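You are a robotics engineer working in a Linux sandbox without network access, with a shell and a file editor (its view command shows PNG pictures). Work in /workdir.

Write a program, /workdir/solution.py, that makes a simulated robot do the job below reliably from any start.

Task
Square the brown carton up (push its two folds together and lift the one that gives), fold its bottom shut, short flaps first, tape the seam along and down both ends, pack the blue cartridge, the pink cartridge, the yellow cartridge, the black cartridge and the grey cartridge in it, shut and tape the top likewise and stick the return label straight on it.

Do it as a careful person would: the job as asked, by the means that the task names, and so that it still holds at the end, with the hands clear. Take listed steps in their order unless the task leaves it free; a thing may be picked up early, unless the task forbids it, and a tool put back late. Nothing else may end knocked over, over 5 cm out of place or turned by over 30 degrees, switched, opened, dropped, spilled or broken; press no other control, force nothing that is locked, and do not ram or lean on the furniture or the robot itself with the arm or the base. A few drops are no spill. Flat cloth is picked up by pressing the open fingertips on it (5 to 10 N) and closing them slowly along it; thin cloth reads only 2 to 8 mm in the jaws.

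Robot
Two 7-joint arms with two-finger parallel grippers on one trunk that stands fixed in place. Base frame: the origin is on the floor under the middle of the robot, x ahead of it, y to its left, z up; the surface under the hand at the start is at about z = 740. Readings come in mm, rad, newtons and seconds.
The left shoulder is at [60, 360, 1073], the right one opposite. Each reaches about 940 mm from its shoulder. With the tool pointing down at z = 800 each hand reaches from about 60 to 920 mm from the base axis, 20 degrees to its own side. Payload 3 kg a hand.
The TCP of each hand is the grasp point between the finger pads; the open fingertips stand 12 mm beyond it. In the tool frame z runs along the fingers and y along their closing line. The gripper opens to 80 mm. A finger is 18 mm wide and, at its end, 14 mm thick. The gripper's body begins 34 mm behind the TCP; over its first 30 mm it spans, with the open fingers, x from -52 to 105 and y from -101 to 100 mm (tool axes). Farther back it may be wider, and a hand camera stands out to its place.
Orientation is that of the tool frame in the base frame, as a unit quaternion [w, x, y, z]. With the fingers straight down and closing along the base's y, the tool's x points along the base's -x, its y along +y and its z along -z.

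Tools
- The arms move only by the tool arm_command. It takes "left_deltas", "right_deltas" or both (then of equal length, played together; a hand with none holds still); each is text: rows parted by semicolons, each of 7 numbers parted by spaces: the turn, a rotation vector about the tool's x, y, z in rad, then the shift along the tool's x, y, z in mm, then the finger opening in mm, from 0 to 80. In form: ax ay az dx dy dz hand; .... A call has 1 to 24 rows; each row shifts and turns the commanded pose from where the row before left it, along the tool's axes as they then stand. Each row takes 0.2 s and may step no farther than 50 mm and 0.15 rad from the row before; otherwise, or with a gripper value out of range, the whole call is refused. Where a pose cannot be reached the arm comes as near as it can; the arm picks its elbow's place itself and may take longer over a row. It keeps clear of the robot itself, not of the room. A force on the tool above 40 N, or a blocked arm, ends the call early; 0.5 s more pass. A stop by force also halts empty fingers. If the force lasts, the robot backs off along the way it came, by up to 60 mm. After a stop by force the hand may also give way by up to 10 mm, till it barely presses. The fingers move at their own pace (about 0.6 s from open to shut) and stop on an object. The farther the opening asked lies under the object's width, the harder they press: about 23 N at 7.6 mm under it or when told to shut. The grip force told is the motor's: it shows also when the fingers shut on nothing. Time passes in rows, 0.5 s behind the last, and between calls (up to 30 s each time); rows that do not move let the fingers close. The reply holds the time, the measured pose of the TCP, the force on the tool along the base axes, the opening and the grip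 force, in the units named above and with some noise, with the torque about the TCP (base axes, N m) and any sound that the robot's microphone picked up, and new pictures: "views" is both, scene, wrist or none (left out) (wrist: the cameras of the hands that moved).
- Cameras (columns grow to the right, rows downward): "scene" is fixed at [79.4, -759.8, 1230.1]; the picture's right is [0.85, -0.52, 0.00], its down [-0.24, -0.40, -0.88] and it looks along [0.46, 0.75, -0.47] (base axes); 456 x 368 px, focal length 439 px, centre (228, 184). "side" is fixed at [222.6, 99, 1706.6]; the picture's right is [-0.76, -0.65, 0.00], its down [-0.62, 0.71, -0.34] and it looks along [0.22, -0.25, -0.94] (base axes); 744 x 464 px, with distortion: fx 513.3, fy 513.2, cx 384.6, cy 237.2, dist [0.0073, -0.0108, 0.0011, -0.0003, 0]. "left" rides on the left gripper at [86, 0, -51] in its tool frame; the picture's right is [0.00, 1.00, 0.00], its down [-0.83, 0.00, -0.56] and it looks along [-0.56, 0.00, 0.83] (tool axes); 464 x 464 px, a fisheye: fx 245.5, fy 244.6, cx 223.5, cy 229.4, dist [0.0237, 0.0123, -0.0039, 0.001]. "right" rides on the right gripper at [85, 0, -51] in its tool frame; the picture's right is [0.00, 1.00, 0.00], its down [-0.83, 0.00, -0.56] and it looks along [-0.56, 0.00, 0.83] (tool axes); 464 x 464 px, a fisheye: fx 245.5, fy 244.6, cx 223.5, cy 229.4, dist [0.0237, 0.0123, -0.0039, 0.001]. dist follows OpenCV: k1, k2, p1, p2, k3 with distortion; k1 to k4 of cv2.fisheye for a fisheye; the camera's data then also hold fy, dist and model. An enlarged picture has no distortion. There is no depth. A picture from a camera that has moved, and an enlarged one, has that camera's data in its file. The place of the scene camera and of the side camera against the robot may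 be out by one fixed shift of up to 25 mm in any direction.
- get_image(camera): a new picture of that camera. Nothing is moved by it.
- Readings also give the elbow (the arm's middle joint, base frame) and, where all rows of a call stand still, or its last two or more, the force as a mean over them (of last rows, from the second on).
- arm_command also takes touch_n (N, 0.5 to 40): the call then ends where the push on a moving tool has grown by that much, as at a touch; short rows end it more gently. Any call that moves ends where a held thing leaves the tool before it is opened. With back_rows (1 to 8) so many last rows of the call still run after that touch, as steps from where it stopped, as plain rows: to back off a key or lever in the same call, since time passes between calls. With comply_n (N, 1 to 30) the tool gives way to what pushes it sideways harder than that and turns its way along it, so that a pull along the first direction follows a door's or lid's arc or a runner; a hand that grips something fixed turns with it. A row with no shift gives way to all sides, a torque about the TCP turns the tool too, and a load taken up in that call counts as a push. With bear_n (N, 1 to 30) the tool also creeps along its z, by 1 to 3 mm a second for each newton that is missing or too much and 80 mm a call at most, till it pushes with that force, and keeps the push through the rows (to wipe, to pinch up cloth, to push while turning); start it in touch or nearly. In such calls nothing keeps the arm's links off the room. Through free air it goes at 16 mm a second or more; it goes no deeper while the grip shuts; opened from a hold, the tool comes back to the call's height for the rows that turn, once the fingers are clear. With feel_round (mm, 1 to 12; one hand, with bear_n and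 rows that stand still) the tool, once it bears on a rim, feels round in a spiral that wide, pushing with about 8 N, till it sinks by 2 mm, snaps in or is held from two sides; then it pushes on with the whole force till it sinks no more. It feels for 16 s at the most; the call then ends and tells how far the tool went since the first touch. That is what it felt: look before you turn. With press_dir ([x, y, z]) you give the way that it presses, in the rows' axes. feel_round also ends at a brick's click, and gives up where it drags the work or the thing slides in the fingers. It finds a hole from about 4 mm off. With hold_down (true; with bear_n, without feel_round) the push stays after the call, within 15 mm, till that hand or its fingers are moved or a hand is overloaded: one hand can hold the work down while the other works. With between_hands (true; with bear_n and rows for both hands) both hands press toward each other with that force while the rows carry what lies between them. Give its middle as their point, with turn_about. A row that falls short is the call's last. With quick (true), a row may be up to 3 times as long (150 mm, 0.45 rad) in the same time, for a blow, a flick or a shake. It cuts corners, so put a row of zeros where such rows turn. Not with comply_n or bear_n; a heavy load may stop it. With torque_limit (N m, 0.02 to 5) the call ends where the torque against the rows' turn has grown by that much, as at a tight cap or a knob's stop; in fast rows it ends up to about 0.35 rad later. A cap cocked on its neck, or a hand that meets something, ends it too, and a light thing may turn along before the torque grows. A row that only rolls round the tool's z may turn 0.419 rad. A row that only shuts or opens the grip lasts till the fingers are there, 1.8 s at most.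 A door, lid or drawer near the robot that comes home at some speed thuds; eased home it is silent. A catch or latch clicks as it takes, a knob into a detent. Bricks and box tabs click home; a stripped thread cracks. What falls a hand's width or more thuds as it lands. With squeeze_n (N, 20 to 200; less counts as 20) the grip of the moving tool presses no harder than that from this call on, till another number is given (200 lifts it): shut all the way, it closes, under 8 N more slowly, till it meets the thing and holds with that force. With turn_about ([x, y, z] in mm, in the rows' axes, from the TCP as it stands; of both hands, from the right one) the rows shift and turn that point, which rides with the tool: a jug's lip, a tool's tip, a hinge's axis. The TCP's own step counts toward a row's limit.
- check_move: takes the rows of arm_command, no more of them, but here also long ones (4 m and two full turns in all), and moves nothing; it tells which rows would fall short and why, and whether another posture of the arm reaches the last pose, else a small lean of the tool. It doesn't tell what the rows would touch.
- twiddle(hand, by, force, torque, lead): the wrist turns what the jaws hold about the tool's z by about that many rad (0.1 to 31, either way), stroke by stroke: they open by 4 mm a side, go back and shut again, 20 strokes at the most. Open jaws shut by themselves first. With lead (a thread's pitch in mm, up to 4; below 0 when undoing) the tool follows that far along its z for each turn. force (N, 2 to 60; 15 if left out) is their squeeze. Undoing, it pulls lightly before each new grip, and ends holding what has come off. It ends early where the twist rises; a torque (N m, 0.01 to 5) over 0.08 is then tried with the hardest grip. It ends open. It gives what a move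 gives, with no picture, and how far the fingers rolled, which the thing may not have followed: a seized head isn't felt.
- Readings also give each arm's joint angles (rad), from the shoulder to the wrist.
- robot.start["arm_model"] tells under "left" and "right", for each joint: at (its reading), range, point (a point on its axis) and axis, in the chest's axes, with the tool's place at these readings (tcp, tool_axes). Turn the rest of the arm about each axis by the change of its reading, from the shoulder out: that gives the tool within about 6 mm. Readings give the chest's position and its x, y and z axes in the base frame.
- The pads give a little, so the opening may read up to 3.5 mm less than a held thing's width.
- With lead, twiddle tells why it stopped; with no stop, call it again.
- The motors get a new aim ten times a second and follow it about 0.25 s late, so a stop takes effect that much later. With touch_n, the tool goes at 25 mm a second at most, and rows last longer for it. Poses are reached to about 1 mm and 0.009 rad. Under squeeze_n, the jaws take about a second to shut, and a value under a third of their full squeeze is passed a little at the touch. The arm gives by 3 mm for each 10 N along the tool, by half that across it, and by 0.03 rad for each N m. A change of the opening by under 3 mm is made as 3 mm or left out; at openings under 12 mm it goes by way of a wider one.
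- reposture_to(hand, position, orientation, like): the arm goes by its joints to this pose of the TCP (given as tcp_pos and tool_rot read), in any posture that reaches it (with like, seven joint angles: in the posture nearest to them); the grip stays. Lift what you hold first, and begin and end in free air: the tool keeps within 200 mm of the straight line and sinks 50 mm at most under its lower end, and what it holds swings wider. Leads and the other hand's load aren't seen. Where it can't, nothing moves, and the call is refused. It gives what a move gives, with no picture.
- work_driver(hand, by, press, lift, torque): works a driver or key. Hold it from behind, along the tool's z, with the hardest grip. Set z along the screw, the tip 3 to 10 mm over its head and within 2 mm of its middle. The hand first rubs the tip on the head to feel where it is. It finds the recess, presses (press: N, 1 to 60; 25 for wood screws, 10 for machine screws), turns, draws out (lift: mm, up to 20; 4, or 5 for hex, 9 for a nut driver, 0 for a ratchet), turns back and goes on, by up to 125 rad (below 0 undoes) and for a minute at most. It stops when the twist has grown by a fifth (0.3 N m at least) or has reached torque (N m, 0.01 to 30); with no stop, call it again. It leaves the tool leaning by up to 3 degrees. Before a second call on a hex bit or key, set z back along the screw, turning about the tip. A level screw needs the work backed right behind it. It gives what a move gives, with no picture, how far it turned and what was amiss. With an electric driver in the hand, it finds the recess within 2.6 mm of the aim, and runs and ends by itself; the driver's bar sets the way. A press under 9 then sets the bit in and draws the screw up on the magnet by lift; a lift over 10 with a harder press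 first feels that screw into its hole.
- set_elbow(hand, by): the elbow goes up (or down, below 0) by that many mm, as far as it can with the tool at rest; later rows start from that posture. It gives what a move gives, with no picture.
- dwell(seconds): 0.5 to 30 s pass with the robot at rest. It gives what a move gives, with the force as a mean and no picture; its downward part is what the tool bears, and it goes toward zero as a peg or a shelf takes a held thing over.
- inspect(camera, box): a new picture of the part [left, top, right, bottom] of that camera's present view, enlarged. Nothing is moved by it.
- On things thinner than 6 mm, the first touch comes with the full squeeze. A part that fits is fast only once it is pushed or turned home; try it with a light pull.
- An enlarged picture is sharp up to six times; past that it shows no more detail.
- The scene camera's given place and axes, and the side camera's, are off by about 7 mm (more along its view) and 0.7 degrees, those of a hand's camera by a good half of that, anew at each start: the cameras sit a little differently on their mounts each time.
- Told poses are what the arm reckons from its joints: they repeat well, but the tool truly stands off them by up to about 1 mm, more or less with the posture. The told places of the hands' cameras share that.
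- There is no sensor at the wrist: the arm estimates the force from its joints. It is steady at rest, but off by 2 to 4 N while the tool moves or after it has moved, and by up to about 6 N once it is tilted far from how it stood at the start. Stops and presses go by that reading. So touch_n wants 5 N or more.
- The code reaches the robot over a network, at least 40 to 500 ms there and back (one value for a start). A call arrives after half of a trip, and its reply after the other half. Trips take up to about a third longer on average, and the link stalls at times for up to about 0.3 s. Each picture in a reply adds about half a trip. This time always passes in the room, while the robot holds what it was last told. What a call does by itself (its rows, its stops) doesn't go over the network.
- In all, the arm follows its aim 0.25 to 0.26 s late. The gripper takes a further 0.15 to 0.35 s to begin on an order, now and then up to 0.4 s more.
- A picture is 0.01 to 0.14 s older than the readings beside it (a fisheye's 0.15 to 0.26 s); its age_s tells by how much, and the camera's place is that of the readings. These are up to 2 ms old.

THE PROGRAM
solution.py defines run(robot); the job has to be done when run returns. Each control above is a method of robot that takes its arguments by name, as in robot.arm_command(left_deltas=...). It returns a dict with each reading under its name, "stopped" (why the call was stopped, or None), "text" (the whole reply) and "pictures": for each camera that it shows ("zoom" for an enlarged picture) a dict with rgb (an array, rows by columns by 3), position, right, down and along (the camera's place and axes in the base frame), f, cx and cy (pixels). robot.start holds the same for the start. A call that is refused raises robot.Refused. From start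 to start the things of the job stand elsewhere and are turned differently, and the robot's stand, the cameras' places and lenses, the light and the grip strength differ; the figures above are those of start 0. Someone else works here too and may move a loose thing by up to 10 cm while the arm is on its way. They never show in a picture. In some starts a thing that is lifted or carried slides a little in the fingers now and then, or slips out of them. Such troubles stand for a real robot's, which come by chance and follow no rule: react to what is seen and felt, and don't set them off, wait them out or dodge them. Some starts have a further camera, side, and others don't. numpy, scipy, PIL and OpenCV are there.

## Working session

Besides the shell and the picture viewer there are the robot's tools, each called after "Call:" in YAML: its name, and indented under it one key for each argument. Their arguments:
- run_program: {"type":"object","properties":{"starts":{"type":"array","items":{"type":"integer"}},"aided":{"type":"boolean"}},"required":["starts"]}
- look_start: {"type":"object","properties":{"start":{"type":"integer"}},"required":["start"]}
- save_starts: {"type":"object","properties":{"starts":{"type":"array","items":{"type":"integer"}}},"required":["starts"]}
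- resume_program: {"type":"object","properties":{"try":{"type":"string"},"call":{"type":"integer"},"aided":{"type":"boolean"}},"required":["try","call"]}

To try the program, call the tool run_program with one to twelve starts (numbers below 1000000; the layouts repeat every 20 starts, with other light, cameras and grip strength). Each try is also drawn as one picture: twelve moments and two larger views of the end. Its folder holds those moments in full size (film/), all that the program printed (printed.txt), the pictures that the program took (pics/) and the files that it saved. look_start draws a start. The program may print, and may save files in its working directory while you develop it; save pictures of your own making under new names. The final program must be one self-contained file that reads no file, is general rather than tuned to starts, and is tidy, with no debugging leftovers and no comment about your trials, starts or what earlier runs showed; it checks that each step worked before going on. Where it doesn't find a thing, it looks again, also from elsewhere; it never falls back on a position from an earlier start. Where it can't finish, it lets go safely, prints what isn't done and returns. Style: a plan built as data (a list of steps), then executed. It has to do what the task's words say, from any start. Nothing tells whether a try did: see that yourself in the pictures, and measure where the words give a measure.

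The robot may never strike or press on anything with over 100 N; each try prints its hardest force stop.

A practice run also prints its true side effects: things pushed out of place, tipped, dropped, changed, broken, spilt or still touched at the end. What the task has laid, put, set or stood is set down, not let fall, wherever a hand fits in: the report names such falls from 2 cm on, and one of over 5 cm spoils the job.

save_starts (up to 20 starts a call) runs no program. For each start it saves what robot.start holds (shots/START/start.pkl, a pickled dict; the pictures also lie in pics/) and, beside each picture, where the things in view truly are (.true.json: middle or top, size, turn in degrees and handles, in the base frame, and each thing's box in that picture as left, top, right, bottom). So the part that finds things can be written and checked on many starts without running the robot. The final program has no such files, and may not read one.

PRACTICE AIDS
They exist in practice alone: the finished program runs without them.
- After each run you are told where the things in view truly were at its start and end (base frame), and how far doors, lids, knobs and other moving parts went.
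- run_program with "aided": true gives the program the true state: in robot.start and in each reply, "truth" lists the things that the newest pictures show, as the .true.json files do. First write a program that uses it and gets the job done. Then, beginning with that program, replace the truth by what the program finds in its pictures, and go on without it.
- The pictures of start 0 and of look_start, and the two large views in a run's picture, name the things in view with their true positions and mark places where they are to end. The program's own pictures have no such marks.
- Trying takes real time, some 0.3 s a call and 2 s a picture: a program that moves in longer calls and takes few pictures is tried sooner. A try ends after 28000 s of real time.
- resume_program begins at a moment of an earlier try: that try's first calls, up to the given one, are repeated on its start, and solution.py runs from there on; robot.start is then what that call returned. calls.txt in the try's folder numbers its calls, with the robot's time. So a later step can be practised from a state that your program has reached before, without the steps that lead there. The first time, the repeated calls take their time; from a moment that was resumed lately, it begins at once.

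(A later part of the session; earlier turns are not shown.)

```bash
cd /workdir && cat src/c_eyes.py
```

```text
# ------------------------------------------------------------------ pictures

OPEN_TIPS = np.array([[3.8, -42.9, 0.0], [3.8, 42.9, 0.0]])    # their middles in the tool frame


class View:
    """A picture of a hand's fisheye camera, with the camera's mounting error and colour cast taken out."""

    def __init__(self, picture, opening=80, mount=np.zeros(6), white=np.ones(3)):
        self.picture, self.opening = picture, opening
        self.rgb = picture['rgb'].astype(np.float32) / np.float32(white)
        self.focal = np.array([picture['f'], picture.get('fy', picture['f'])])
        self.centre = np.array([picture['cx'], picture['cy']])
        self.told = np.column_stack([picture['right'], picture['down'], picture['along']])
        self.remount(mount)

    def remount(self, mount):
        self.p = self.picture['position'] + self.told @ mount[:3]
        self.R = self.told @ Rotation.from_rotvec(np.radians(mount[3:])).as_matrix()

    def bent(self, angle):
        return angle * np.polyval([*self.picture['dist'][::-1], 1], angle ** 2)

    def pixels(self, points):
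        local = (points - self.p) @ self.R
        radius = np.linalg.norm(local[..., :2], axis=-1, keepdims=True) + 1e-9
        return self.centre + self.focal * local[..., :2] / radius * self.bent(np.arctan2(radius, local[..., 2:]))

    def directions(self, pixels):
        """Lines of sight in the camera's own axes."""
        offset = (pixels - self.centre) / self.focal
        radius = np.linalg.norm(offset, axis=1, keepdims=True) + 1e-9
        angles = np.linspace(0, 1.5, 300)
        angle = np.interp(radius, self.bent(angles), angles)
        return np.c_[offset / radius * np.sin(angle), np.cos(angle)]

    def clear(self, pixels):
        """Which pixels show the room, not the rim of the lens or the fingers."""
        across, down = np.moveaxis((pixels - self.centre) / self.focal, -1, 0)
        inside = (pixels > 1).all(-1) & (pixels < np.array(self.rgb.shape[1::-1]) - 2).all(-1)
        between = (np.abs(across) < self.opening / 200 - 0.14) & (down < 0.55)
        return inside & (np.hypot(across, down) < 1.04) & (between | (down < 0.25))

    def sample(self, points):
        pixels = self.pixels(points).astype(np.float32)
        return cv2.remap(self.rgb, pixels, None, cv2.INTER_LINEAR), self.clear(pixels)

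    def features(self):
        grey = cv2.resize(cv2.cvtColor(self.picture['rgb'], cv2.COLOR_RGB2GRAY), None, fx=2, fy=2,
                          interpolation=cv2.INTER_CUBIC)
        points, descriptors = cv2.SIFT_create(1500, contrastThreshold=0.02).detectAndCompute(grey, None)
        pixels = np.array([point.pt for point in points]) / 2 - 0.375
        keep = self.clear(pixels)
        return self.directions(pixels[keep]), descriptors[keep]


def soft(value, low, high):
    return np.clip((value - low) / (high - low), 0, 1)


def fingertips(views):
    """Lines of sight to the two open fingertips, which are black in all views of their hand."""
    light = np.max([view.rgb.mean(-1) / np.percentile(view.rgb.mean(-1), 90) for view in views], 0)
    pixels = np.indices(light.shape)[::-1].reshape(2, -1).T
    across, down = ((pixels - views[0].centre) / views[0].focal).T
    weights = [soft(light.ravel(), 0.55, 0.4) * (np.hypot(across - side, down - 0.39) < 0.2) for side in (-0.44, 0.44)]
    return views[0].directions(np.array([weight @ pixels / weight.sum() for weight in weights]))


def find_mounts(views, poses):
    """How each hand's camera really sits: lines of sight to the same spot have to meet.

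    The views of each hand end with one that was taken in the given pose of that hand.
    """
    features = [(view, *view.features()) for hand in HANDS for view in views[hand]]
    pairs = []
    for (first, rays, looks), (second, other_rays, other_looks) in itertools.combinations(features, 2):
        matches = cv2.BFMatcher().knnMatch(looks, other_looks, k=2)
        a, b = np.array([(m.queryIdx, m.trainIdx) for m, n in matches if m.distance < 0.75 * n.distance]
                        + [(0, 0)]).T
        pairs.append((first, second, rays[a], other_rays[b]))
    tips = {hand: fingertips(views[hand]) for hand in HANDS}

    def misses(mounts):
        for hand, mount in zip(HANDS, mounts.reshape(2, 6)):
            for view in views[hand]:
                view.remount(mount)
        errors = []
        for first, second, a, b in pairs:
            base, a, b = unit(second.p - first.p), a @ first.R.T, b @ second.R.T
            errors.append(np.cross(a, b) @ base / np.sqrt(2.01 - (a @ base) ** 2 - (b @ base) ** 2))
        return np.degrees(np.concatenate(errors))

    def errors(mounts):
        spots = misses(mounts)[good] / noise
        own = [np.cross(views[hand][-1].R @ ray, poses[hand].point(tip) - views[hand][-1].p) / 0.18
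               for hand in HANDS for ray, tip in zip(tips[hand], OPEN_TIPS)]
        return np.r_[spots / np.sqrt(1 + np.abs(spots)), np.ravel(own), mounts / spread]

    spread, mounts = np.tile([3, 3, 5, 0.35, 0.35, 0.35], 2), np.zeros(12)
    for noise in (0.5, 0.2, 0.1, 0.08):
        good = np.abs(misses(mounts)) < 4 * noise
        mounts = least_squares(errors, mounts, x_scale=spread).x
    return dict(zip(HANDS, mounts.reshape(2, 6)))


def shares(rgb):
    return np.moveaxis(rgb / (rgb.sum(-1, keepdims=True) + 0.02), -1, 0)


def hue(rgb):
    """Runs from 0 for red to 1 for yellow."""
    r, g, b = shares(rgb)
    return (g - b) / np.maximum(r - b, 0.01)


def brown(rgb):
    r, _, b = shares(rgb)
    return soft(r - b, 0.04, 0.19) * soft(np.abs(hue(rgb) - 0.56), 0.25, 0.15)


def green(rgb):
    r, g, b = shares(rgb)
    return soft(g - r, 0.02, 0.11) * soft(g - b, -0.01, 0.01)


def navy(rgb):
    r, _, b = shares(rgb)
    return soft(b - r, 0.02, 0.06) * soft(rgb.mean(-1), 0.55, 0.35)


def neutral(rgb):
    return soft(np.ptp(rgb, axis=-1) / (rgb.sum(-1) + 0.15), 0.12, 0.07)


def blue(rgb):
    r, _, b = shares(rgb)
    return soft(b - r, 0.15, 0.3)


def pink(rgb):
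    r, g, b = shares(rgb)
    return soft(r - g, 0.1, 0.25) * soft(b - g, 0, 0.05)


def yellow(rgb):
    _, g, b = shares(rgb)
    return soft(g - b, 0.15, 0.25) * soft(hue(rgb), 0.62, 0.72)


def black(rgb):
    return neutral(rgb) * soft(rgb.mean(-1), 0.45, 0.25)


def grey(rgb):
    return neutral(rgb) * soft(rgb.mean(-1), 0.15, 0.35) * soft(rgb.mean(-1), 0.95, 0.8)


INKS = {'blue': blue, 'pink': pink, 'yellow': yellow, 'black': black, 'grey': grey}


def white_of(view):
    """The colour of the bare table below a camera."""
    rgb, clear = view.sample(grid(Place(view.p[0] + 40, view.p[1], 0), TABLE, 180, 4))
    rgb, light = rgb[clear], rgb[clear].sum(1)
    return np.median(rgb[(light > np.percentile(light, 60)) & (np.ptp(rgb, axis=1) < 0.12 * light)], 0)


def grid(place, z, half, mm):
    """Points of a level square about a place; rows run along its u and columns along its w."""
    steps = np.arange(-int(half / mm), int(half / mm) + 1) * mm
    return place.at(z=z) + steps[:, None, None] * place.u + steps[None, :, None] * place.w


class Chart:
    """Where a view shows one colour, cast onto a level plane."""

    def __init__(self, view, colour, place, z, half, mm):
        points = grid(place._replace(yaw=0), z, half, mm)
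        self.rgb, clear = view.sample(points)
        self.view, self.p, self.R, self.corner, self.mm = view, view.p, view.R, points[0, 0], mm
        self.clear = clear.astype(np.float32)
        self.mask = colour(self.rgb) * self.clear

    def draw(self, solids):
        """The outline that convex solids would have in this chart."""
        canvas = np.zeros(np.multiply(self.mask.shape, 3), np.uint8)
        for corners in solids:
            rays = (corners - self.view.p) @ self.view.R @ self.R.T
            hits = self.p + rays * (self.corner[2] - self.p[2]) / np.minimum(rays[:, 2:], -1)
            outline = np.int32(((hits - self.corner)[:, 1::-1] / self.mm * 3 + 1) * 16)
            cv2.fillConvexPoly(canvas, cv2.convexHull(outline), 255, shift=4)
        return cv2.resize(canvas, self.mask.shape, interpolation=cv2.INTER_AREA) * self.clear / 255

    def misfit(self, solids, blur):
        stride = max(1, int(blur / self.mm))
        errors = cv2.GaussianBlur(self.draw(solids) - self.mask, None, blur / self.mm)
        return errors[::stride, ::stride].ravel() * stride * self.mm

    def agreement(self, solids):
        """The part of the outline that has the colour inside it and not outside it."""
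        drawn, ring = self.draw(solids), np.ones((2 * int(7 / self.mm) + 1,) * 2, np.uint8)
        inner, outer = drawn - cv2.erode(drawn, ring), (cv2.dilate(drawn, ring) - drawn) * self.clear
        return (inner * self.mask).sum() / (inner.sum() + 1) - (outer * self.mask).sum() / (outer.sum() + 1)


def search(charts, shape, centre, yaws):
    """The place near the charts' centre at which a shape covers their colour best."""
    best = -np.inf, centre
    for yaw in yaws:
        score = 0
        for chart in charts:
            drawn = chart.draw(shape(centre._replace(yaw=yaw)))
            pattern = 2 * drawn - cv2.dilate(drawn, np.ones((2 * int(15 / chart.mm) + 1,) * 2, np.uint8))
            score = score + cv2.filter2D(chart.mask - 0.4 * chart.clear, -1, pattern, borderType=cv2.BORDER_CONSTANT)
        spot = np.unravel_index(score.argmax(), score.shape)
        if score[spot] > best[0]:
            best = score[spot], Place(*(chart.corner[:2] + np.multiply(spot, chart.mm)), yaw)
    return best[1]


def fit(charts, shape, guess, spread, blurs=(12, 6, 3, 1.5)):
    """Adjust the numbers that describe a shape till its outlines match the charts."""
    guess, spread = np.array(guess, float), np.array(spread, float)

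    def errors(values, blur):
        solids = shape(values)
        return np.concatenate([chart.misfit(solids, blur) for chart in charts] + [(values - guess) / spread])

    values = guess
    for blur in blurs:
        for _ in range(4):
            steps = np.diag(np.minimum(spread / 3, max(1, blur / 3)))
            slopes = np.array([(errors(values + step, blur) - errors(values - step, blur)) / (2 * step.max())
                               for step in steps])
            change = -np.linalg.solve(slopes @ slopes.T, slopes @ errors(values, blur))
            values = values + change / max(1, np.abs(change).max() / (3 * blur))
            if np.abs(change).max() < blur / 8:
                break
    return values


def rectangles(view, centre, reach, size, z, mm, yaws):
    """Level rectangles of a size that have an edge on every side, as (contrast, place), the clearest first."""
    length, width = np.int32(np.round(np.divide(size, 2 * mm)))
    step, found = max(1, round(2 / mm)), []
    for yaw in yaws:
        points = grid(centre._replace(yaw=yaw), z, reach + size[0] / 2 + 5, mm)
        rgb, clear = view.sample(points)
        image, cues = np.log(rgb + 0.05), []
        for axis, half, other in ((0, length, width), (1, width, length)):
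            jump = (np.roll(image, step, axis) - np.roll(image, -step, axis)) * clear[..., None]
            along = 2 * int(other * 0.85) + 1
            edge = np.linalg.norm(cv2.blur(jump, (along, step | 1) if axis == 0 else (step | 1, along)), axis=-1)
            cues += [np.roll(edge, half, axis), np.roll(edge, -half, axis)]
        score = len(cues) / sum(1 / (cue + 0.01) for cue in cues)
        score *= np.linalg.norm(points - centre.at(z=z), axis=-1) <= reach
        peaks = (score == cv2.dilate(score, np.ones((2 * width + 1,) * 2, np.uint8))) & (score > 0.1)
        found += [(value, Place(*point[:2], yaw)) for value, point in zip(score[peaks], points[peaks])]
    distinct = []
    for contrast, place in sorted(found, reverse=True):
        if all(place.distance(other) > size[1] * 0.9 for _, other in distinct):
            distinct.append((contrast, place))
    return distinct


def colour_of(view, place, z, size):
    """The usual colour within a level rectangle, and how much it varies apart from an even sheen."""
    u, w = np.meshgrid(*(np.linspace(-0.36, 0.36, 11) * extent for extent in size))
    rgb = view.sample(place.at(z=z) + u[..., None] * place.u + w[..., None] * place.w)[0]
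    light = np.log(rgb + 0.2)
    return np.median(rgb, (0, 1)), np.percentile(np.abs(light - np.median(light, 0)).max(-1), 70)


def table_edge(view, near):
    """The place on the table's front edge that is level with a place on it."""
    best = None
    for yaw in range(-12, 13):
        points = grid(Place(near.x - 200, near.y, yaw), TABLE, 400, 3)
        rgb, clear = view.sample(points)
        light = np.log(rgb.sum(-1) + 0.05)
        rise = np.percentile((np.roll(light, -2, 0) - np.roll(light, 2, 0)) * clear, 40, axis=1)
        middle = points[:, len(points) // 2]
        rise *= (middle[:, 0] > 150) & (middle[:, 0] < near.x - 80)
        edges = np.flatnonzero((rise > 0.1) & (rise >= np.roll(rise, 1)) & (rise >= np.roll(rise, -1)))
        for row in edges[-1:]:
            option = round(middle[row, 0] / 30) + rise[row], Place(*middle[row, :2], yaw)
            best = max(best or option, option)
    require(best, "the table's edge is not to be seen")
    return best[1]


# ------------------------------------------------------------------ shapes of the things

def solid(origin, *edges):
    """The corners of a block that three edges span."""
    return origin + np.array(list(itertools.product((0, 1), repeat=3))) @ np.array(edges)


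class Carton(namedtuple('Carton', 'place rim shear near right far left')):
    """The carton with the angle between its walls and the inward angles of its upper flaps.

    It stands with the creases of those flaps at the height rim, or, with no rim, lies with its front wall at place.
    """

    @property
    def middle(self):
        return self.place if self.rim else self.place.shifted(WIDTH / 2 * cos(self.shear))

    def centred(self, middle):
        return self._replace(place=middle if self.rim else middle.shifted(-WIDTH / 2 * cos(self.shear)))

    def with_flaps(self, short=None, long=None):
        ends = {} if short is None else {'left': short, 'right': short}
        sides = {} if long is None else {'near': long, 'far': long}
        return self._replace(**ends, **sides)

    def numbers(self):
        return [*self.place, *self[2:7 if self.rim else 3]]

    def with_numbers(self, numbers):
        return Carton(Place(*numbers[:3]), self.rim, *numbers[3:], *self[len(numbers) - 1:])

    def shape(self):
        u = self.place.u
        across, up = (self.place.w, Z) if self.rim else (Z, self.place.w)
        slant = WIDTH * (u * cos(self.shear) + across * sin(self.shear))
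        corner = self.place.at(z=self.rim - DEPTH / 2) - slant / 2 if self.rim else self.place.at(z=TABLE + CARD)
        corner = corner - u * LENGTH / 2
        solids = [solid(np.r_[corner[:2], TABLE], u * LENGTH, slant, Z)] if self.rim else []     # the shade within
        lower = 90 if self.rim == RIM_UPRIGHT else 0
        for edge, upper, drop in zip((u * LENGTH, slant, -u * LENGTH, -slant), self[3:], (0, SHORT_DROP) * 2):
            along = unit(edge)
            inward = across * (along @ u) - u * (along @ across)
            solids.append(solid(corner - up * (DEPTH / 2 - drop), edge, -inward * CARD, up * (DEPTH - 2 * drop)))
            for end, angle in ((up, upper), (-up, lower)):
                solids.append(solid(corner + end * (DEPTH / 2 - drop) + along * 4, edge - along * 8,
                                    FLAP * (end * cos(angle) + inward * sin(angle)),
                                    CARD * (end * sin(angle) - inward * cos(angle))))
            corner = corner + edge
        return solids


def gun_shape(gun):
    hub = [gun.at(122 + 36.3 * cos(angle), 26.5 + 36.3 * sin(angle), TABLE + 54) for angle in range(0, 360, 15)]
    return [standing(gun.shifted(-1.3, -0.4), 128, 21, TABLE + 18, TABLE + 43).corners(), np.array(hub)]


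def feeder_block(feeder):
    return standing(feeder, 120, 118, TABLE, LABEL_HEIGHT - 3)


def cartridge_marks():
    """Points on a cartridge's edges as (point, direction, normal, normal), and on its paint as (point, normal)."""
    edges, paint = [], []
    for (along, out, aside), s, t in itertools.product(itertools.permutations((X, Y, Z)), (-1, 1), (-1, 1)):
        for share in (-0.36, -0.12, 0.12, 0.36):
            spot, normal = along * share + (out * s + aside * t) / 2, out * s
            if out.argmax() < aside.argmax():
                edges.append((spot * CARTRIDGE, along * CARTRIDGE, normal, aside * t))
            if out is Y:
                edges.append((STICKER[0] + spot * STICKER[1], along * STICKER[1] * 0.6, normal, normal))
            if normal[2] > 0 and abs(share) < 0.2:
                edges.append((CHIP[0] + spot * CHIP[1], along * 40, normal, normal))
            if abs(share) < 0.2:
                paint.append(((spot + along * share) * CARTRIDGE - 3 * aside * t, normal * (along @ CARTRIDGE)))
    return (np.float32(marks).transpose(1, 0, 2) for marks in (edges, paint))


EDGES, PAINT = cartridge_marks()
RESTING = np.eye(3), turn(X, 90), turn(Y, 90)
FLIPS = np.array([np.eye(3)] * 9 + [turn(axis, 180) for axis in (X, Y, Z)])
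POLISHING = (3.5, 42, 24, 6), (2, 20, 30, 8), (1, 8, 40, 10), (0.6, 5, 60, 8)    # blur, poses kept, tries, rounds


class Sketch(Chart):
    """A chart that also holds the edges, as complex numbers that turn twice as fast as the edges do."""

    def __init__(self, view, colour, place, half):
        super().__init__(view, colour, place, TABLE + 30, half, 1)
        light = cv2.GaussianBlur(np.log(self.rgb + 0.15), None, 0.8)
        edges = -((np.gradient(light, axis=0) + 1j * np.gradient(light, axis=1)) ** 2).mean(-1)
        contrast = np.sqrt(np.abs(edges)) + 1e-6
        edges *= self.clear / contrast / (contrast + 0.03)
        layers = np.float32(np.dstack([edges.real, edges.imag, self.mask, self.clear]))
        self.layers = {blur: cv2.GaussianBlur(layers, None, blur) for blur, *_ in POLISHING}

    def cast(self, points):
        rays = points - np.float32(self.p)
        origin = np.float32(self.p - self.corner)
        return origin[:2] - rays[..., :2] * (origin[2] / rays[..., 2:])

    def read(self, spots, blur):
        return np.moveaxis(cv2.remap(self.layers[blur], spots[..., ::-1].copy(), None, cv2.INTER_LINEAR), -1, 0)

    def support(self, p, R, blur):
        """For a stack of cartridge poses: the edges found, the edges in sight, the paint found, the paint in sight."""
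        p, back, eye = p[:, None], R.transpose(0, 2, 1), (np.float32(self.p) - p[:, None]) @ R
        points = p + EDGES[0] @ back
        spots = self.cast(points)
        along = (self.cast(points + 0.01 * EDGES[1] @ back) - spots).view(np.complex64)[..., 0]
        length = np.abs(along) * (np.maximum(*(((eye - EDGES[0]) * normal).sum(-1) for normal in EDGES[2:])) > 10)
        real, imaginary, _, clear = self.read(spots, blur)
        edge = ((real + 1j * imaginary) * (np.conj(along) / (np.abs(along) + 1e-9)) ** 2).real
        area = np.maximum(((eye - PAINT[0]) * PAINT[1]).sum(-1), 0) / 6000
        paint = self.read(self.cast(p + PAINT[0] @ back), blur)[2:]
        return np.array([edge * length, clear * length]).sum(-1), (paint * area).sum(-1)


# ------------------------------------------------------------------ finding the things

def match_carton(views, guesses, spot):
    """How well the best of the guessed states of the carton can be made to fit the views, and that fit."""
    results = []
    for guess in guesses:
        level = guess.rim - 30 if guess.rim else TABLE + 8 + WIDTH / 2 * sin(guess.shear)
        coarse, fine = ([Chart(view, brown, spot, level, 340, mm) for view in views] for mm in (5, 2))
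        carton = guess.centred(search(coarse, lambda middle: guess.centred(middle).shape(),
                                      spot, guess.place.yaw + np.arange(-48, 49, 8)))
        spread = [50, 50, 20] + [6] * (len(carton.numbers()) - 3)
        for charts, blurs in ((coarse, (15, 7)), (fine, (3, 1.5))):
            carton = carton.with_numbers(fit(charts, lambda numbers: guess.with_numbers(numbers).shape(),
                                             carton.numbers(), spread, blurs))
        results.append((np.mean([chart.agreement(carton.shape()) for chart in fine]), carton))
    return max(results, key=lambda result: result[0])


def rough_place(views, colour, shape, centre, z, reach, yaws):
    return search([Chart(view, colour, centre, z, reach, 4) for view in views], shape, centre, yaws)


def match_gun(view, spot):
    gun = rough_place([view], green, gun_shape, spot, TABLE + 44, 320, range(-180, 180, 8))
    chart = Chart(view, green, gun.shifted(50), TABLE + 44, 170, 1)
    gun = Place(*fit([chart], lambda numbers: gun_shape(Place(*numbers)), gun, [50, 50, 20]))
    return gun if chart.agreement(gun_shape(gun)) > 0.6 else None


def gun_droop(view, hand):
    """How far the gun has turned between the fingers: its butt then nears the camera and looks wider."""
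    width = 0.1
    for side in (-1, 1):
        points = np.array([[hand.point((x, side * y, -13)) for y in np.arange(0.1, 30, 0.2)] for x in (66, 70, 74)])
        r, g, _ = shares(view.sample(points)[0])
        width += np.minimum.accumulate(soft(g - r, 0.04, 0.12), 1).sum(1).mean() * 0.2
    return np.degrees(np.arctan2(40 * (1 - HANDLE / width), 70))


def match_cartridge(views, colour, spot, reach, others=()):
    """The cartridge of a colour that stands, lies or leans within reach of a spot, or None."""
    sketches = [Sketch(view, INKS[colour], spot, reach + 130) for view in views]

    def rate(p, R, blur):
        shape, p, R = p.shape[:-1], np.float32(p.reshape(-1, 3)), np.float32(R.reshape(-1, 3, 3))
        edge, paint = sum(np.array(sketch.support(p, R, blur)) for sketch in sketches)
        tilt = np.degrees(np.arccos(np.minimum(1, np.abs(R[:, 2]).max(1))))
        afloat = np.abs(p[:, 2] - np.abs(R[:, 2]) @ CARTRIDGE / 2 - TABLE - 3)
        score = edge[0] / (edge[1] + 5) * (0.3 + paint[0] / (paint[1] + 2))
        score *= 1 - 0.06 * soft(tilt, 0, 8) - 0.02 * np.sqrt(np.maximum(0, afloat - 2))
        for other in others:
            score *= soft(np.linalg.norm(p - other.p, axis=1), 14, 22)
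        return score.reshape(shape)

    starts = []
    for rest in RESTING:
        points = grid(spot, TABLE + 5 + np.abs(rest[2]) @ CARTRIDGE / 2, reach, 6)
        turns = [turn(Z, yaw) @ rest for yaw in range(0, 180, 12)]
        scores = np.array([rate(points, np.tile(R, (points.size // 3, 1, 1)), POLISHING[0][0]) for R in turns])
        best = np.float32(scores.max(0))
        peaks = sorted(zip(*np.nonzero(best == cv2.dilate(best, np.ones((3, 3))))), key=lambda peak: -best[peak])
        starts += [(points[peak], turns[scores.argmax(0)[peak]]) for peak in peaks[:14]]
    p, R = (np.array(part) for part in zip(*starts))
    random = np.random.default_rng(0)
    for blur, kept, tries, rounds in POLISHING:
        best = np.argsort(-rate(p, R, blur))[:kept]
        p, R = p[best], R[best]
        for _ in range(rounds):
            shifts, swings = random.normal(size=(2, tries, len(p), 3)) * random.random((tries, len(p), 1)) * blur
            turns = Rotation.from_rotvec(swings.reshape(-1, 3) / 20).as_matrix().reshape(tries, -1, 3, 3)
            p, R = np.r_[[p], p + 1.2 * shifts], np.r_[[R], turns @ R @ random.choice(FLIPS, (tries, len(R)))]
            scores = rate(p, R, blur)
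            best = scores.argmax(0), np.arange(scores.shape[1])
            p, R, score = p[best], R[best], scores[best]
    return Block(p[score.argmax()], R[score.argmax()], CARTRIDGE) if score.max() > 0.4 else None


def match_label(view, spot, z=LABEL_HEIGHT):
    for reach, mm, swings in ((120, 2, np.arange(-45, 46, 3)), (6, 0.5, np.arange(-3, 3.1, 0.5))):
        found = [place for _, place in rectangles(view, spot, reach, LABEL, z, mm, spot.yaw + swings)
                 if colour_name(colour_of(view, place, z, LABEL)[0]) == 'grey']
        if not found:
            return None
        spot = found[0]
    return spot


def contents(views, box, colour):
    """How much of a colour each view shows in the open carton, in square cm."""
    points = grid(box, TABLE + 35, 90, 2)[:, 12:-12]
    return np.array([INKS[colour](view.sample(points)[0]).sum() * 0.04 for view in views])


def tape_contrasts(views, box, rim):
    """How well the tape stands out from the card beside it, stretch by stretch of the seam and the end walls."""
    stretches = {'the seam at %d mm' % u: (box.at(u, 0, rim + CARD / 2), box.u, views.values())
                 for u in range(-99, 100, 18)}
    for hand, side in SIDE.items():
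        for depth in (14, 32):
            spot = box.at(side * (LENGTH / 2 + CARD), 0, rim + CARD - depth)
            stretches['the %s end %d mm down' % (hand, depth)] = spot, Z, [views[hand]]
    across = np.arange(-50, 51, 2)
    strip, card = (np.abs(across) > 5) & (np.abs(across) < 19), np.abs(across) > 31
    contrasts = {}
    for name, (spot, along, seeing) in stretches.items():
        points = spot + np.linspace(-2, 2, 5)[:, None, None] * along + across[None, :, None] * box.w
        lights = [np.log(view.sample(points)[0].mean(0) + 0.05) for view in seeing]
        contrasts[name] = max(np.linalg.norm(np.median(light[strip], 0) - np.median(light[card], 0))
                              for light in lights)
    return contrasts


# ------------------------------------------------------------------ looking

def looking(place, back, height, dip=10):
    """An open hand whose camera looks along a place's yaw from behind and above it, and dip degrees over it."""
    tilt = np.degrees(np.arctan2(back, height)) + dip - CAMERA_TILT
    return pose_with(CAMERA, place.at(-back, 0, TABLE + height), leaning(-place.u, tilt, -place.u), 80)


def surroundings(place, step):
    """Where to look for a thing that is no longer at its place."""
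    return [place] + [Place(place.x + x * step, place.y + y * step, place.yaw)
                      for x, y in ((0, -1), (0, 1), (1, 0), (-1, 0))]


class Eyes:
    """Finds the things with the hands' cameras."""

    def __init__(self, robot, arms):
        self.robot, self.arms = robot, arms
        self.mounts = {hand: np.zeros(6) for hand in HANDS}
        self.whites = {hand: np.ones(3) for hand in HANDS}
        self.views = {}

    def view(self, hand):
        picture = self.robot.get_image(camera=hand)['pictures'][hand]
        return View(picture, self.arms.width(hand), self.mounts[hand], self.whites[hand])

    def look(self, **poses):
        self.arms.bring(**{hand: [pose] for hand, pose in poses.items()})
        self.arms.move(**{hand: self.arms.within_reach(hand, pose) for hand, pose in poses.items()}, slack=60)
        return {hand: self.view(hand) for hand in poses}

    def survey(self):
        """Look over the table from four sides, and learn from that how the cameras sit and see."""
        self.mounts = {hand: np.zeros(6) for hand in HANDS}
        self.whites = {hand: np.ones(3) for hand in HANDS}
        rounds = [self.look(left=looking(Place(600, 100, yaw), back, height, 0),
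                            right=looking(Place(600, -300, yaw), back, height, 0))
                  for yaw, back, height in ((50, 280, 450), (0, 280, 500), (-50, 280, 450), (0, 20, 480))]
        views = {hand: [pair[hand] for pair in rounds] for hand in HANDS}
        self.mounts = find_mounts(views, {hand: self.arms.pose(hand) for hand in HANDS})
        self.whites = {hand: white_of(views[hand][-1]) for hand in HANDS}
        return {hand: [View(view.picture, 80, self.mounts[hand], self.whites[hand]) for view in views[hand]]
                for hand in HANDS}

    def from_side(self, hand, spot):
        """A look across a spot from the hand's own side, as steep as the arm can reach."""
        for more in range(0, 300, 30):
            pose = looking(spot._replace(yaw=90 * SIDE[hand] - 15), 230 + more, 510 - more / 3)
            if self.arms.within_reach(hand, pose) is pose:
                break
        return pose

    def carton(self, guesses):
        """The carton, seen from its left and its right, in the one of the guessed states that fits best."""
        spots = surroundings(guesses[0].middle, 120)
        for _ in range(6):
            spot = spots.pop(0)
            self.views = self.look(**{hand: self.from_side(hand, spot) for hand in HANDS})
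            agreement, carton = match_carton(self.views.values(), guesses, spot)
            if agreement > 0.45 and carton.middle.distance(spot) < 45:
                return carton
            if agreement > 0.3 and carton.middle.distance(spot) >= 45:
                spots.insert(0, carton.middle)
            if not spots:
                break
        raise Trouble('the carton is not to be seen as it should be')

    def find(self, name, hand, guess, pose_for, match):
        """Hover over a thing till it is seen where it was expected; look round for it if it is gone."""
        spots = surroundings(guess, 100)
        for _ in range(8):
            require(spots, 'the %s is not to be seen' % name)
            spot = spots.pop(0)
            self.views = self.look(**{hand: pose_for(spot)})
            place = match(self.views[hand], spot)
            if place and place.near(spot, 15, 10):
                return place
            if place:
                spots.insert(0, place)
        raise Trouble('the %s does not stay in its place' % name)
```

```bash
cd /workdir && cat src/d_poses.py src/f_run.py src/z_dev.py
```

```text
# ------------------------------------------------------------------ where the hands go

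def pressing_flat(flat, lift):
    """Fingertips of both hands on top of the flat carton."""
    return {hand: tips_on(flat.at(110 * side, 0, TABLE + 11.3 + 1.3 * side + lift),
                          leaning(side * flat.u, 20 + 5 * side, -flat.u), 60, Z) for hand, side in SIDE.items()}


def fold_line(angle):
    """Where along the flat carton its rising fold is kept while it opens."""
    return (LENGTH + WIDTH) / 2 + np.interp(angle, [35, 60], [0, 20])


def backstop(flat, angle, squeeze):
    """The left hand against the fold that stays on the table."""
    tilt = np.interp(angle, [41, 85], [0, 33])
    u = fold_line(angle) - LENGTH - WIDTH * cos(angle) + squeeze
    height = TABLE + np.interp(angle, [28, 40], [2, 4.5]) + 18 * sin(tilt)
    return pose_with((-9, 0, TIP), flat.at(u, 0, height), leaning(-flat.u, tilt, -flat.u), 50)


def between_folds(flat, angle, squeeze):
    """Both hands against the two folds of the carton, which is opened to an angle."""
    fold = flat.at(fold_line(angle) - squeeze / 2, 0, TABLE + 9 + WIDTH * sin(angle))
    return {'left': backstop(flat, angle, squeeze / 2), 'right': pose_with((-9, 0, 0), fold, axes(-Z, flat.u), 50)}


def astride_fold(flat, crease, angle, press, grip=16):
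    """The right fingers astride the raised fold, whose wall is hinged at u = crease."""
    steep = np.interp(angle, [25, 55], [72, 60])
    inset = 16 / sin(steep) if angle < steep else 16 * (sin(steep) + cos(steep) * cos(angle) / sin(angle))
    u = crease + (WIDTH - press) * cos(angle) + CARD * sin(angle) - inset
    roof = flat.at(u, 0, TABLE + 2 * CARD + (WIDTH - press) * sin(angle))
    return pose_with((0, grip / 2, TIP), roof, leaning(flat.u, 90 - steep, -flat.w), grip)


def standing_up(tube, angle, goal, hand, skew):
    """A pinch on the upper bottom flap of the lying carton, and the way that stands it up at goal."""
    side = SIDE[hand]
    ahead = tube.w * cos(skew) - side * tube.u * sin(skew)
    flap = tube.at(WIDTH * cos(angle) + 50 * side, 10 - DEPTH / 2 - FLAP, TABLE + 1.5 * CARD + WIDTH * sin(angle))
    pinch = Pose(flap, axes(ahead, side * tube.u), 0)
    middle = tube.shifted(WIDTH / 2 * cos(angle))
    path = []
    for share in np.linspace(0, 1, 13):
        place, pitch = middle.toward(goal, share), 90 * share
        R = turn(Z, place.yaw - tube.yaw) @ turn(tube.u, -pitch)
        height = TABLE + 15 + (CARD + WIDTH / 2) * cos(pitch) + (DEPTH / 2 + FLAP) * sin(pitch)
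        offset = pinch.p - middle.at(z=TABLE + CARD + WIDTH / 2)
        path.append(Pose(place.at(z=height) + R @ offset, R @ pinch.R, 0))
    return pinch, path


def on_flap(hinge, inward, x, angle, reach, tilt, grip, face=1, gap=0):
    """The inner fingertip on the outer (face 1) or inner (face -1) side of a flap that leans inward by angle."""
    R = leaning(-inward, tilt, x)
    inner = np.sign(R[:, 1] @ inward)
    along = inward * sin(angle) + Z * cos(angle)
    normal = face * (Z * sin(angle) - inward * cos(angle))
    if face > 0 and angle < -tilt:
        edge = hinge + along * FLAP + normal * CARD / 2 - inward * gap
        return pose_with((0, inner * (grip / 2 + FINGER), TIP - 15), edge, R, grip)
    clear = (CARD if face > 0 else 0) + FINGER / 2 * abs(R[:, 1] @ normal) + gap
    return pose_with((0, inner * (grip + FINGER) / 2, TIP), hinge + along * reach + normal * clear, R, grip)


def on_short_flaps(box, rim, shear, angle, gap=0):
    across = box.w * sin(shear) + box.u * cos(shear)
    reach, tilt = np.interp(angle, [90, 130], [50, 42]), np.interp(angle, [110, 152], [25, 15])
    return {hand: on_flap(box.at(side * LENGTH / 2, 0, rim - SHORT_DROP), -side * np.cross(across, Z), -across,
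                          angle, reach, tilt, 80, gap=gap) for hand, side in SIDE.items()}


def on_long_flaps(box, rim, angle, gap=0):
    reach = np.interp(angle, [-15, 20, 70], [60, 48, 40])
    tilt, grip = np.interp(angle, [-20, 15], [15, 35]), np.interp(angle, [-70, -25], [10, 80])
    return {hand: on_flap(box.at(0, side * WIDTH / 2, rim), -side * box.w, side * box.u,
                          angle, reach, tilt, grip, gap=gap) for hand, side in SIDE.items()}


def inside_long_flaps(box, rim, angle, gap=0):
    tilt, grip = np.interp(angle, [-70, -30], [15, 25]), np.interp(angle, [-90, -30], [40, 80])
    return {hand: on_flap(box.at(0, side * WIDTH / 2, rim), -side * box.w, side * box.u,
                          angle, 55, tilt, grip, face=-1, gap=gap) for hand, side in SIDE.items()}


def squeezing(box, height, gap, ends, tilt):
    """Both hands against the end walls or the long walls of the carton."""
    across, half = (box.u, LENGTH / 2) if ends else (box.w, WIDTH / 2)
    return {hand: tips_on(box.at(z=height) + side * across * (half + CARD + gap),
                          leaning(side * across, tilt, side * across), 60, side * across)
            for hand, side in SIDE.items()}


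def rolling(box, height, gap, pitch, roll):
    """Both hands against the end walls, pitched down from level and rolled about the carton's length."""
    poses = {}
    for hand, side in SIDE.items():
        out = side * box.u
        R = turn(box.u, roll) @ leaning(out, 90 - pitch, out * sin(pitch) - Z * cos(pitch))
        poses[hand] = tips_on(box.at(side * (LENGTH / 2 + CARD + gap), 0, height), R, 60, out)
    return poses


def holding_down(box, rim, angle):
    """The left fingertips on the nearer long flap, clear of the seam."""
    spot = box.at(0, 22 * sin(angle) - CARD * cos(angle) - WIDTH / 2, rim + 22 * cos(angle) + CARD * sin(angle))
    return tips_on(spot, leaning(-box.w, 55, Z), 70, Z)


ROLLER = np.array([223.0, -32.0, 29.0])     # in the gun's frame: from the handle's middle, on the table
END = LENGTH / 2 + CARD + 12                # along the carton, where the roller's middle is as it touches an end wall
GUN_OUTLINE = (120, 25, 52), (-61, 0, 10), (223, -32, 12)      # circles round its roll, its butt and its roller
GUN_GRASP = Pose(np.array([54.0, 0.0, 30.0]), axes(-Z, -X), 0)


def gun_lying(place, grasp, lift=0):
    """The right hand on the gun that lies on the table."""
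    R = turn(Z, place.yaw)
    return Pose(place.at(z=TABLE + lift) + R @ grasp.p, R @ grasp.R, 0)


def gun_working(box, rim, grasp, along, height, lean, aside=0, bank=0):
    """The right hand with the gun's roller over the seam, its handle leaning ahead."""
    R = turn(box.u, bank) @ turn(box.w, lean) @ axes(box.w, -Z)
    return Pose(box.at(along, aside, rim + CARD + height) + R @ (grasp.p - ROLLER), R @ grasp.R, 0)


def cartridge_pinch(place):
    """A slanted pinch on one upper corner of a cartridge, so that its other end hangs low in the carton."""
    along = place.u * np.sign(place.u[1])
    return Pose(place.at(z=TABLE + 41) - 34 * along, leaning(-along, 27, along), 42)


def in_carton(box, hand, w, lift=0, grip=0):
    """A hand as deep in the open carton as it fits."""
    return Pose(box.at(-7 * SIDE[hand], w, TABLE + 75 + lift), axes(-Z, SIDE[hand] * box.u), grip)


def label_pinch(label, back, lift, grip):
    """The left fingers at the end of the label that stands out of its feeder."""
    return Pose(label.at(-46 - back, 0, TABLE + 78 + lift), leaning(-label.u, 30, -label.w), grip)


def laying(spot, back, lift, grip=0):
    """The left fingertips with the label's end, behind and above the spot that its middle is to lie on."""
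    return pose_with(TIP * Z, spot.at(-back, 0, RIM_UPRIGHT + CARD + lift), leaning(-spot.u, 45, -spot.w), grip)


def dabbing(spot, u, lift, grip=30):
    """The right fingertips on the label."""
    return tips_on(spot.at(u, 0, RIM_UPRIGHT + CARD + lift), leaning(spot.u, 25, spot.u), grip, Z)




def carry_out(job, plan, index=0):
    """Go through the plan; after trouble let go and take it up again. Returns the steps that are not done."""
    failures = Counter()
    while index < len(plan):
        step = plan[index]
        try:
            step.action(job, *step.arguments)
            index += 1
        except (Trouble, job.arms.robot.Refused) as trouble:
            print('Could not %s: %s' % (step.name, trouble))
            failures[index] += 1
            for _ in range(3):
                try:
                    job.let_go()
                    break
                except (Trouble, job.arms.robot.Refused) as trouble:
                    print('While letting go: %s' % trouble)
            if failures[index] == ATTEMPTS:
                break
            index -= step.back
    return plan[index:]


def run(robot):
    left = carry_out(Job(robot), PLAN)
    print('Not done: ' + '; '.join(step.name for step in left) if left else 'The carton is packed, taped and labelled.')


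# ---- dev harness
import pickle, base64, traceback, zlib
np.set_printoptions(precision=1, suppress=True, linewidth=200)
LOG = []
class Counting:
    def __init__(s, robot, n): s._r, s.n = robot, n; s.start = dict(robot.start); s.Refused = robot.Refused; s.th = {}; s.peak = {}; s.t = 0
    def __getattr__(s, name):
        f = getattr(s._r, name)
        def g(**k):
            s.n += 1
            try: r = f(**k)
            except s.Refused as e:
                s.n -= 1; print('   refused', s.n, name, k.get('hand'), np.round(k.get('position', 0)), str(e)[:40]); raise
            for p in r.get('pictures', {}).values(): p['n'] = s.n
            s.th.update({t['name'].replace('brown carton ', ''): dict(t, n=s.n) for t in r.get('truth', [])})
            s.t = r.get('time_s', s.t)
            if name in ('arm_command', 'reposture_to'):
                hs = [h for h in HANDS if h + '_deltas' in k or k.get('hand') == h]
                big = max(np.linalg.norm(r[h + '_wrist_force']) for h in hs)
                if DEV.get('v', 0) > 2:
                    t = {t['name'].replace('brown carton ', ''): t for t in s._r.get_image(camera='scene')['truth']}; s.n += 1
                    print('      T', t.get('brown carton', {}).get('centre'), t.get('brown carton', {}).get('tilt'), [(n[:2], v['now']) for n, v in t.items() if 'wall' in n][:1])
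                if DEV.get('v', 0) > 1 or DEV.get('v') and big > 4 or r['stopped'] and 'as much as' not in r['stopped']:
                    print('  ', s.n, *['%s %s F%s g%.1f' % (h[0], np.round(r[h + '_tcp_pos']).astype(int), np.round(r[h + '_wrist_force']).astype(int), r[h + '_grip_width']) for h in hs], (r['stopped'] or '')[:110])
            return r
        return g
    def fresh(s, k=2): return {n: t for n, t in s.th.items() if t['n'] > s.n - k}
def plain(o):
    if isinstance(o, tuple) and hasattr(o, '_fields'): return ('__nt', type(o).__name__, [plain(x) for x in o])
    if isinstance(o, dict): return {k: plain(v) for k, v in o.items()}
    if isinstance(o, (list, tuple)): return type(o)(plain(x) for x in o)
    return o
def rich(o):
    if isinstance(o, tuple) and len(o) == 3 and isinstance(o[0], str) and o[0] == '__nt': return globals()[o[1]](*[rich(x) for x in o[2]])
    if isinstance(o, dict): return {k: rich(v) for k, v in o.items()}
    if isinstance(o, (list, tuple)): return type(o)(rich(x) for x in o)
    return o
def snapshot(job, robot):
    keep = lambda o: {k: v for k, v in vars(o).items() if k not in ('arms', 'eyes', 'robot', 'views', 'seen', 'put_back')}
    return zlib.compress(pickle.dumps(plain((robot.n, keep(job), keep(job.eyes), job.arms.aim, {k: v for k, v in job.arms.reading.items() if k not in ('pictures', 'text', 'truth', 'arm_model')}, robot.start['arm_model'], job.seen is job.arms.reading))))
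def carton_error(c, t):
    if 'brown carton' not in t: return ''
    f = t['brown carton']; P = Place(*f['centre'][:2], c.place.yaw + wrap(f['yaw'] - c.place.yaw, 180))
    now = lambda n: '%.0f' % t[n]['now'] if n in t and 'now' in t[n] else '?'
    if c.rim:
        if 'back wall' not in t: return 'no back wall'
        P = Place(*(np.array(f['centre']) + t['back wall']['centre'])[:2] / 2, P.yaw); k = 'bottom' if c.rim > 880 else 'top'
        flaps = ' '.join(now('%s %s flap' % (n, k)) for n in ('front', 'back', 'left', 'right'))
    else: flaps = ''
    d = c.place.at() - P.at()
    return 'err %.1f %.1f %.1f | wall %s %s' % (d @ P.u, d @ P.w, c.place.yaw - P.yaw, now('left wall'), flaps)
def spy(robot, job):
    G = globals()
    def wrapped(name, report):
        f = G[name]
        def g(*a):
            r = f(*a); t = robot.fresh(); views = [x for x in a if isinstance(x, View)] or [v for x in a if hasattr(x, '__iter__') and not isinstance(x, str) for v in (x.values() if isinstance(x, dict) else x) if isinstance(v, View)]
            LOG.append(plain((name, [(v.picture['n'], v.opening) for v in views], [x for x in a if isinstance(x, (str, float, Place, list)) and not (isinstance(x, list) and isinstance(x[0], View))], r, t)))
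            print('   ', robot.n, report(r, t, *a)); return r
        G[name] = g
    def off(p, t, name, f):
        if not p: return 'NOT FOUND' + (' (%s)' % t[name]['centre'] if name in t else '')
        if name not in t: return '(%.0f %.0f %.0f)' % p
        T = f(Place(*t[name]['centre'][:2], t[name]['yaw'])); d = p.at() - T.at()
        return '(%.0f %.0f %.0f) err %.1f %.1f %.1f' % (*p, d @ T.u, d @ T.w, wrap(p.yaw - T.yaw, 180))
    wrapped('match_carton', lambda r, t, *a: 'carton %.2f (%.0f %.0f %.0f) s%.0f ' % (r[0], *r[1].place, r[1].shear) + ('L%.0f %.0f S%.0f %.0f ' % (r[1].near, r[1].far, r[1].left, r[1].right) if r[1].rim else '') + carton_error(r[1], t))
    wrapped('match_gun', lambda r, t, *a: 'gun ' + off(r, t, 'green tape gun', lambda p: p.shifted(-84.7, -17)))
    wrapped('match_cartridge', lambda r, t, c, *a: c + ' ' + off(r, t, c + ' cartridge', lambda p: p.shifted(-2)))
    wrapped('match_label', lambda r, t, *a: 'label ' + off(r, t, 'return label', lambda p: p.shifted(yaw=90)))
    wrapped('contents', lambda r, t, *a: 'contents %.0f' % r)
    wrapped('tape_contrasts', lambda r, t, *a: 'tape ' + ' '.join('%.0f' % (v * 10) for v in r.values()))
    def droop(r, t, v, P):
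        g = t.get('green tape gun')
        if not g or 'handles' not in g: return 'droop %.1f' % r
        c, h = ((np.array(x) - P.p) @ P.R for x in (g['centre'], g['handles'][0]))
        return 'droop %.1f true %.1f c %s grasp %.1f' % (r, np.degrees((c[2] - h[2]) / 93), c, job.grasp.p[0])
    wrapped('gun_droop', droop)
def run(robot):
    robot = Counting(robot, 0); first = DEV.get('first', 0)
    if DEV.get('state'):
        robot.n, js, es, aim, reading, model, seen = rich(pickle.loads(zlib.decompress(base64.b64decode(DEV['state']))))
        robot.start.update(reading); robot.start['arm_model'] = model; robot.start.setdefault('chest position', [0, 0, 1073.])
    job = Job(robot); spy(robot, job)
    if DEV.get('state'):
        vars(job).update(js); vars(job.eyes).update(es); job.arms.aim = aim; job.seen = job.arms.reading if seen else None
    class Stop(BaseException): pass
    def logged(i, step):
        def action(job, *a):
            import os
            k = 0
            while os.path.exists('state_%d%s.bin' % (i, 'abcdefghijklmnopqrstuvwxyz'[k - 1] if k else '')): k += 1
            open('state_%d%s.bin' % (i, 'abcdefghijklmnopqrstuvwxyz'[k - 1] if k else ''), 'wb').write(snapshot(job, robot))
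            pickle.dump((LOG, job.eyes.mounts, job.eyes.whites), open('log.pkl', 'wb'))
            if i > DEV.get('last', 99): raise Stop
            print('#%d %s @%d t%d' % (i, step.action.__name__, robot.n, robot.t))
            try: step.action(job, *a)
            except (Trouble, robot.Refused) as e:
                print('FAILED', robot.n, [(f.name, f.lineno) for f in traceback.extract_tb(e.__traceback__)][1:3]); DEV['fails'] = DEV.get('fails', []) + [(i, str(e)[:50])]
                if len(DEV['fails']) > DEV.get('f', 4): print(e); raise Stop
                raise
        return step._replace(action=action)
    try: left = carry_out(job, [logged(i, s) for i, s in enumerate(PLAN)], first); print('LEFT', len(left))
    except Stop: pass
    except Exception: print(traceback.format_exc()[-900:])
    pickle.dump((LOG, job.eyes.mounts, job.eyes.whites), open('log.pkl', 'wb'))
    if 'extra' in globals(): extra(job, robot)
    if DEV.get('quiet', 1): print(' ' * 2000 + '\nEND t%d' % robot.t, DEV.get('fails', ''))

def look_at(robot, cam, p, zoom=5):
    c = robot.start.get('pictures', {}).get(cam) or DEV.setdefault(cam + 'pic', None) or robot.get_image(camera=cam)['pictures'][cam]
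    DEV[cam + 'pic'] = c
    d = np.array(p) - c['position']; z = d @ c['along']; u = c['cx'] + c['f'] * (d @ c['right']) / z; v = c['cy'] + c['f'] * (d @ c['down']) / z
    H, W = c['rgb'].shape[:2]; w, h = W / zoom / 2, H / zoom / 2
    u, v = np.clip(u, w + 1, W - w - 1), np.clip(v, h + 1, H - h - 1)
    return robot.inspect(camera=cam, box=[int(u - w), int(v - h), int(u + w), int(v + h)])
```

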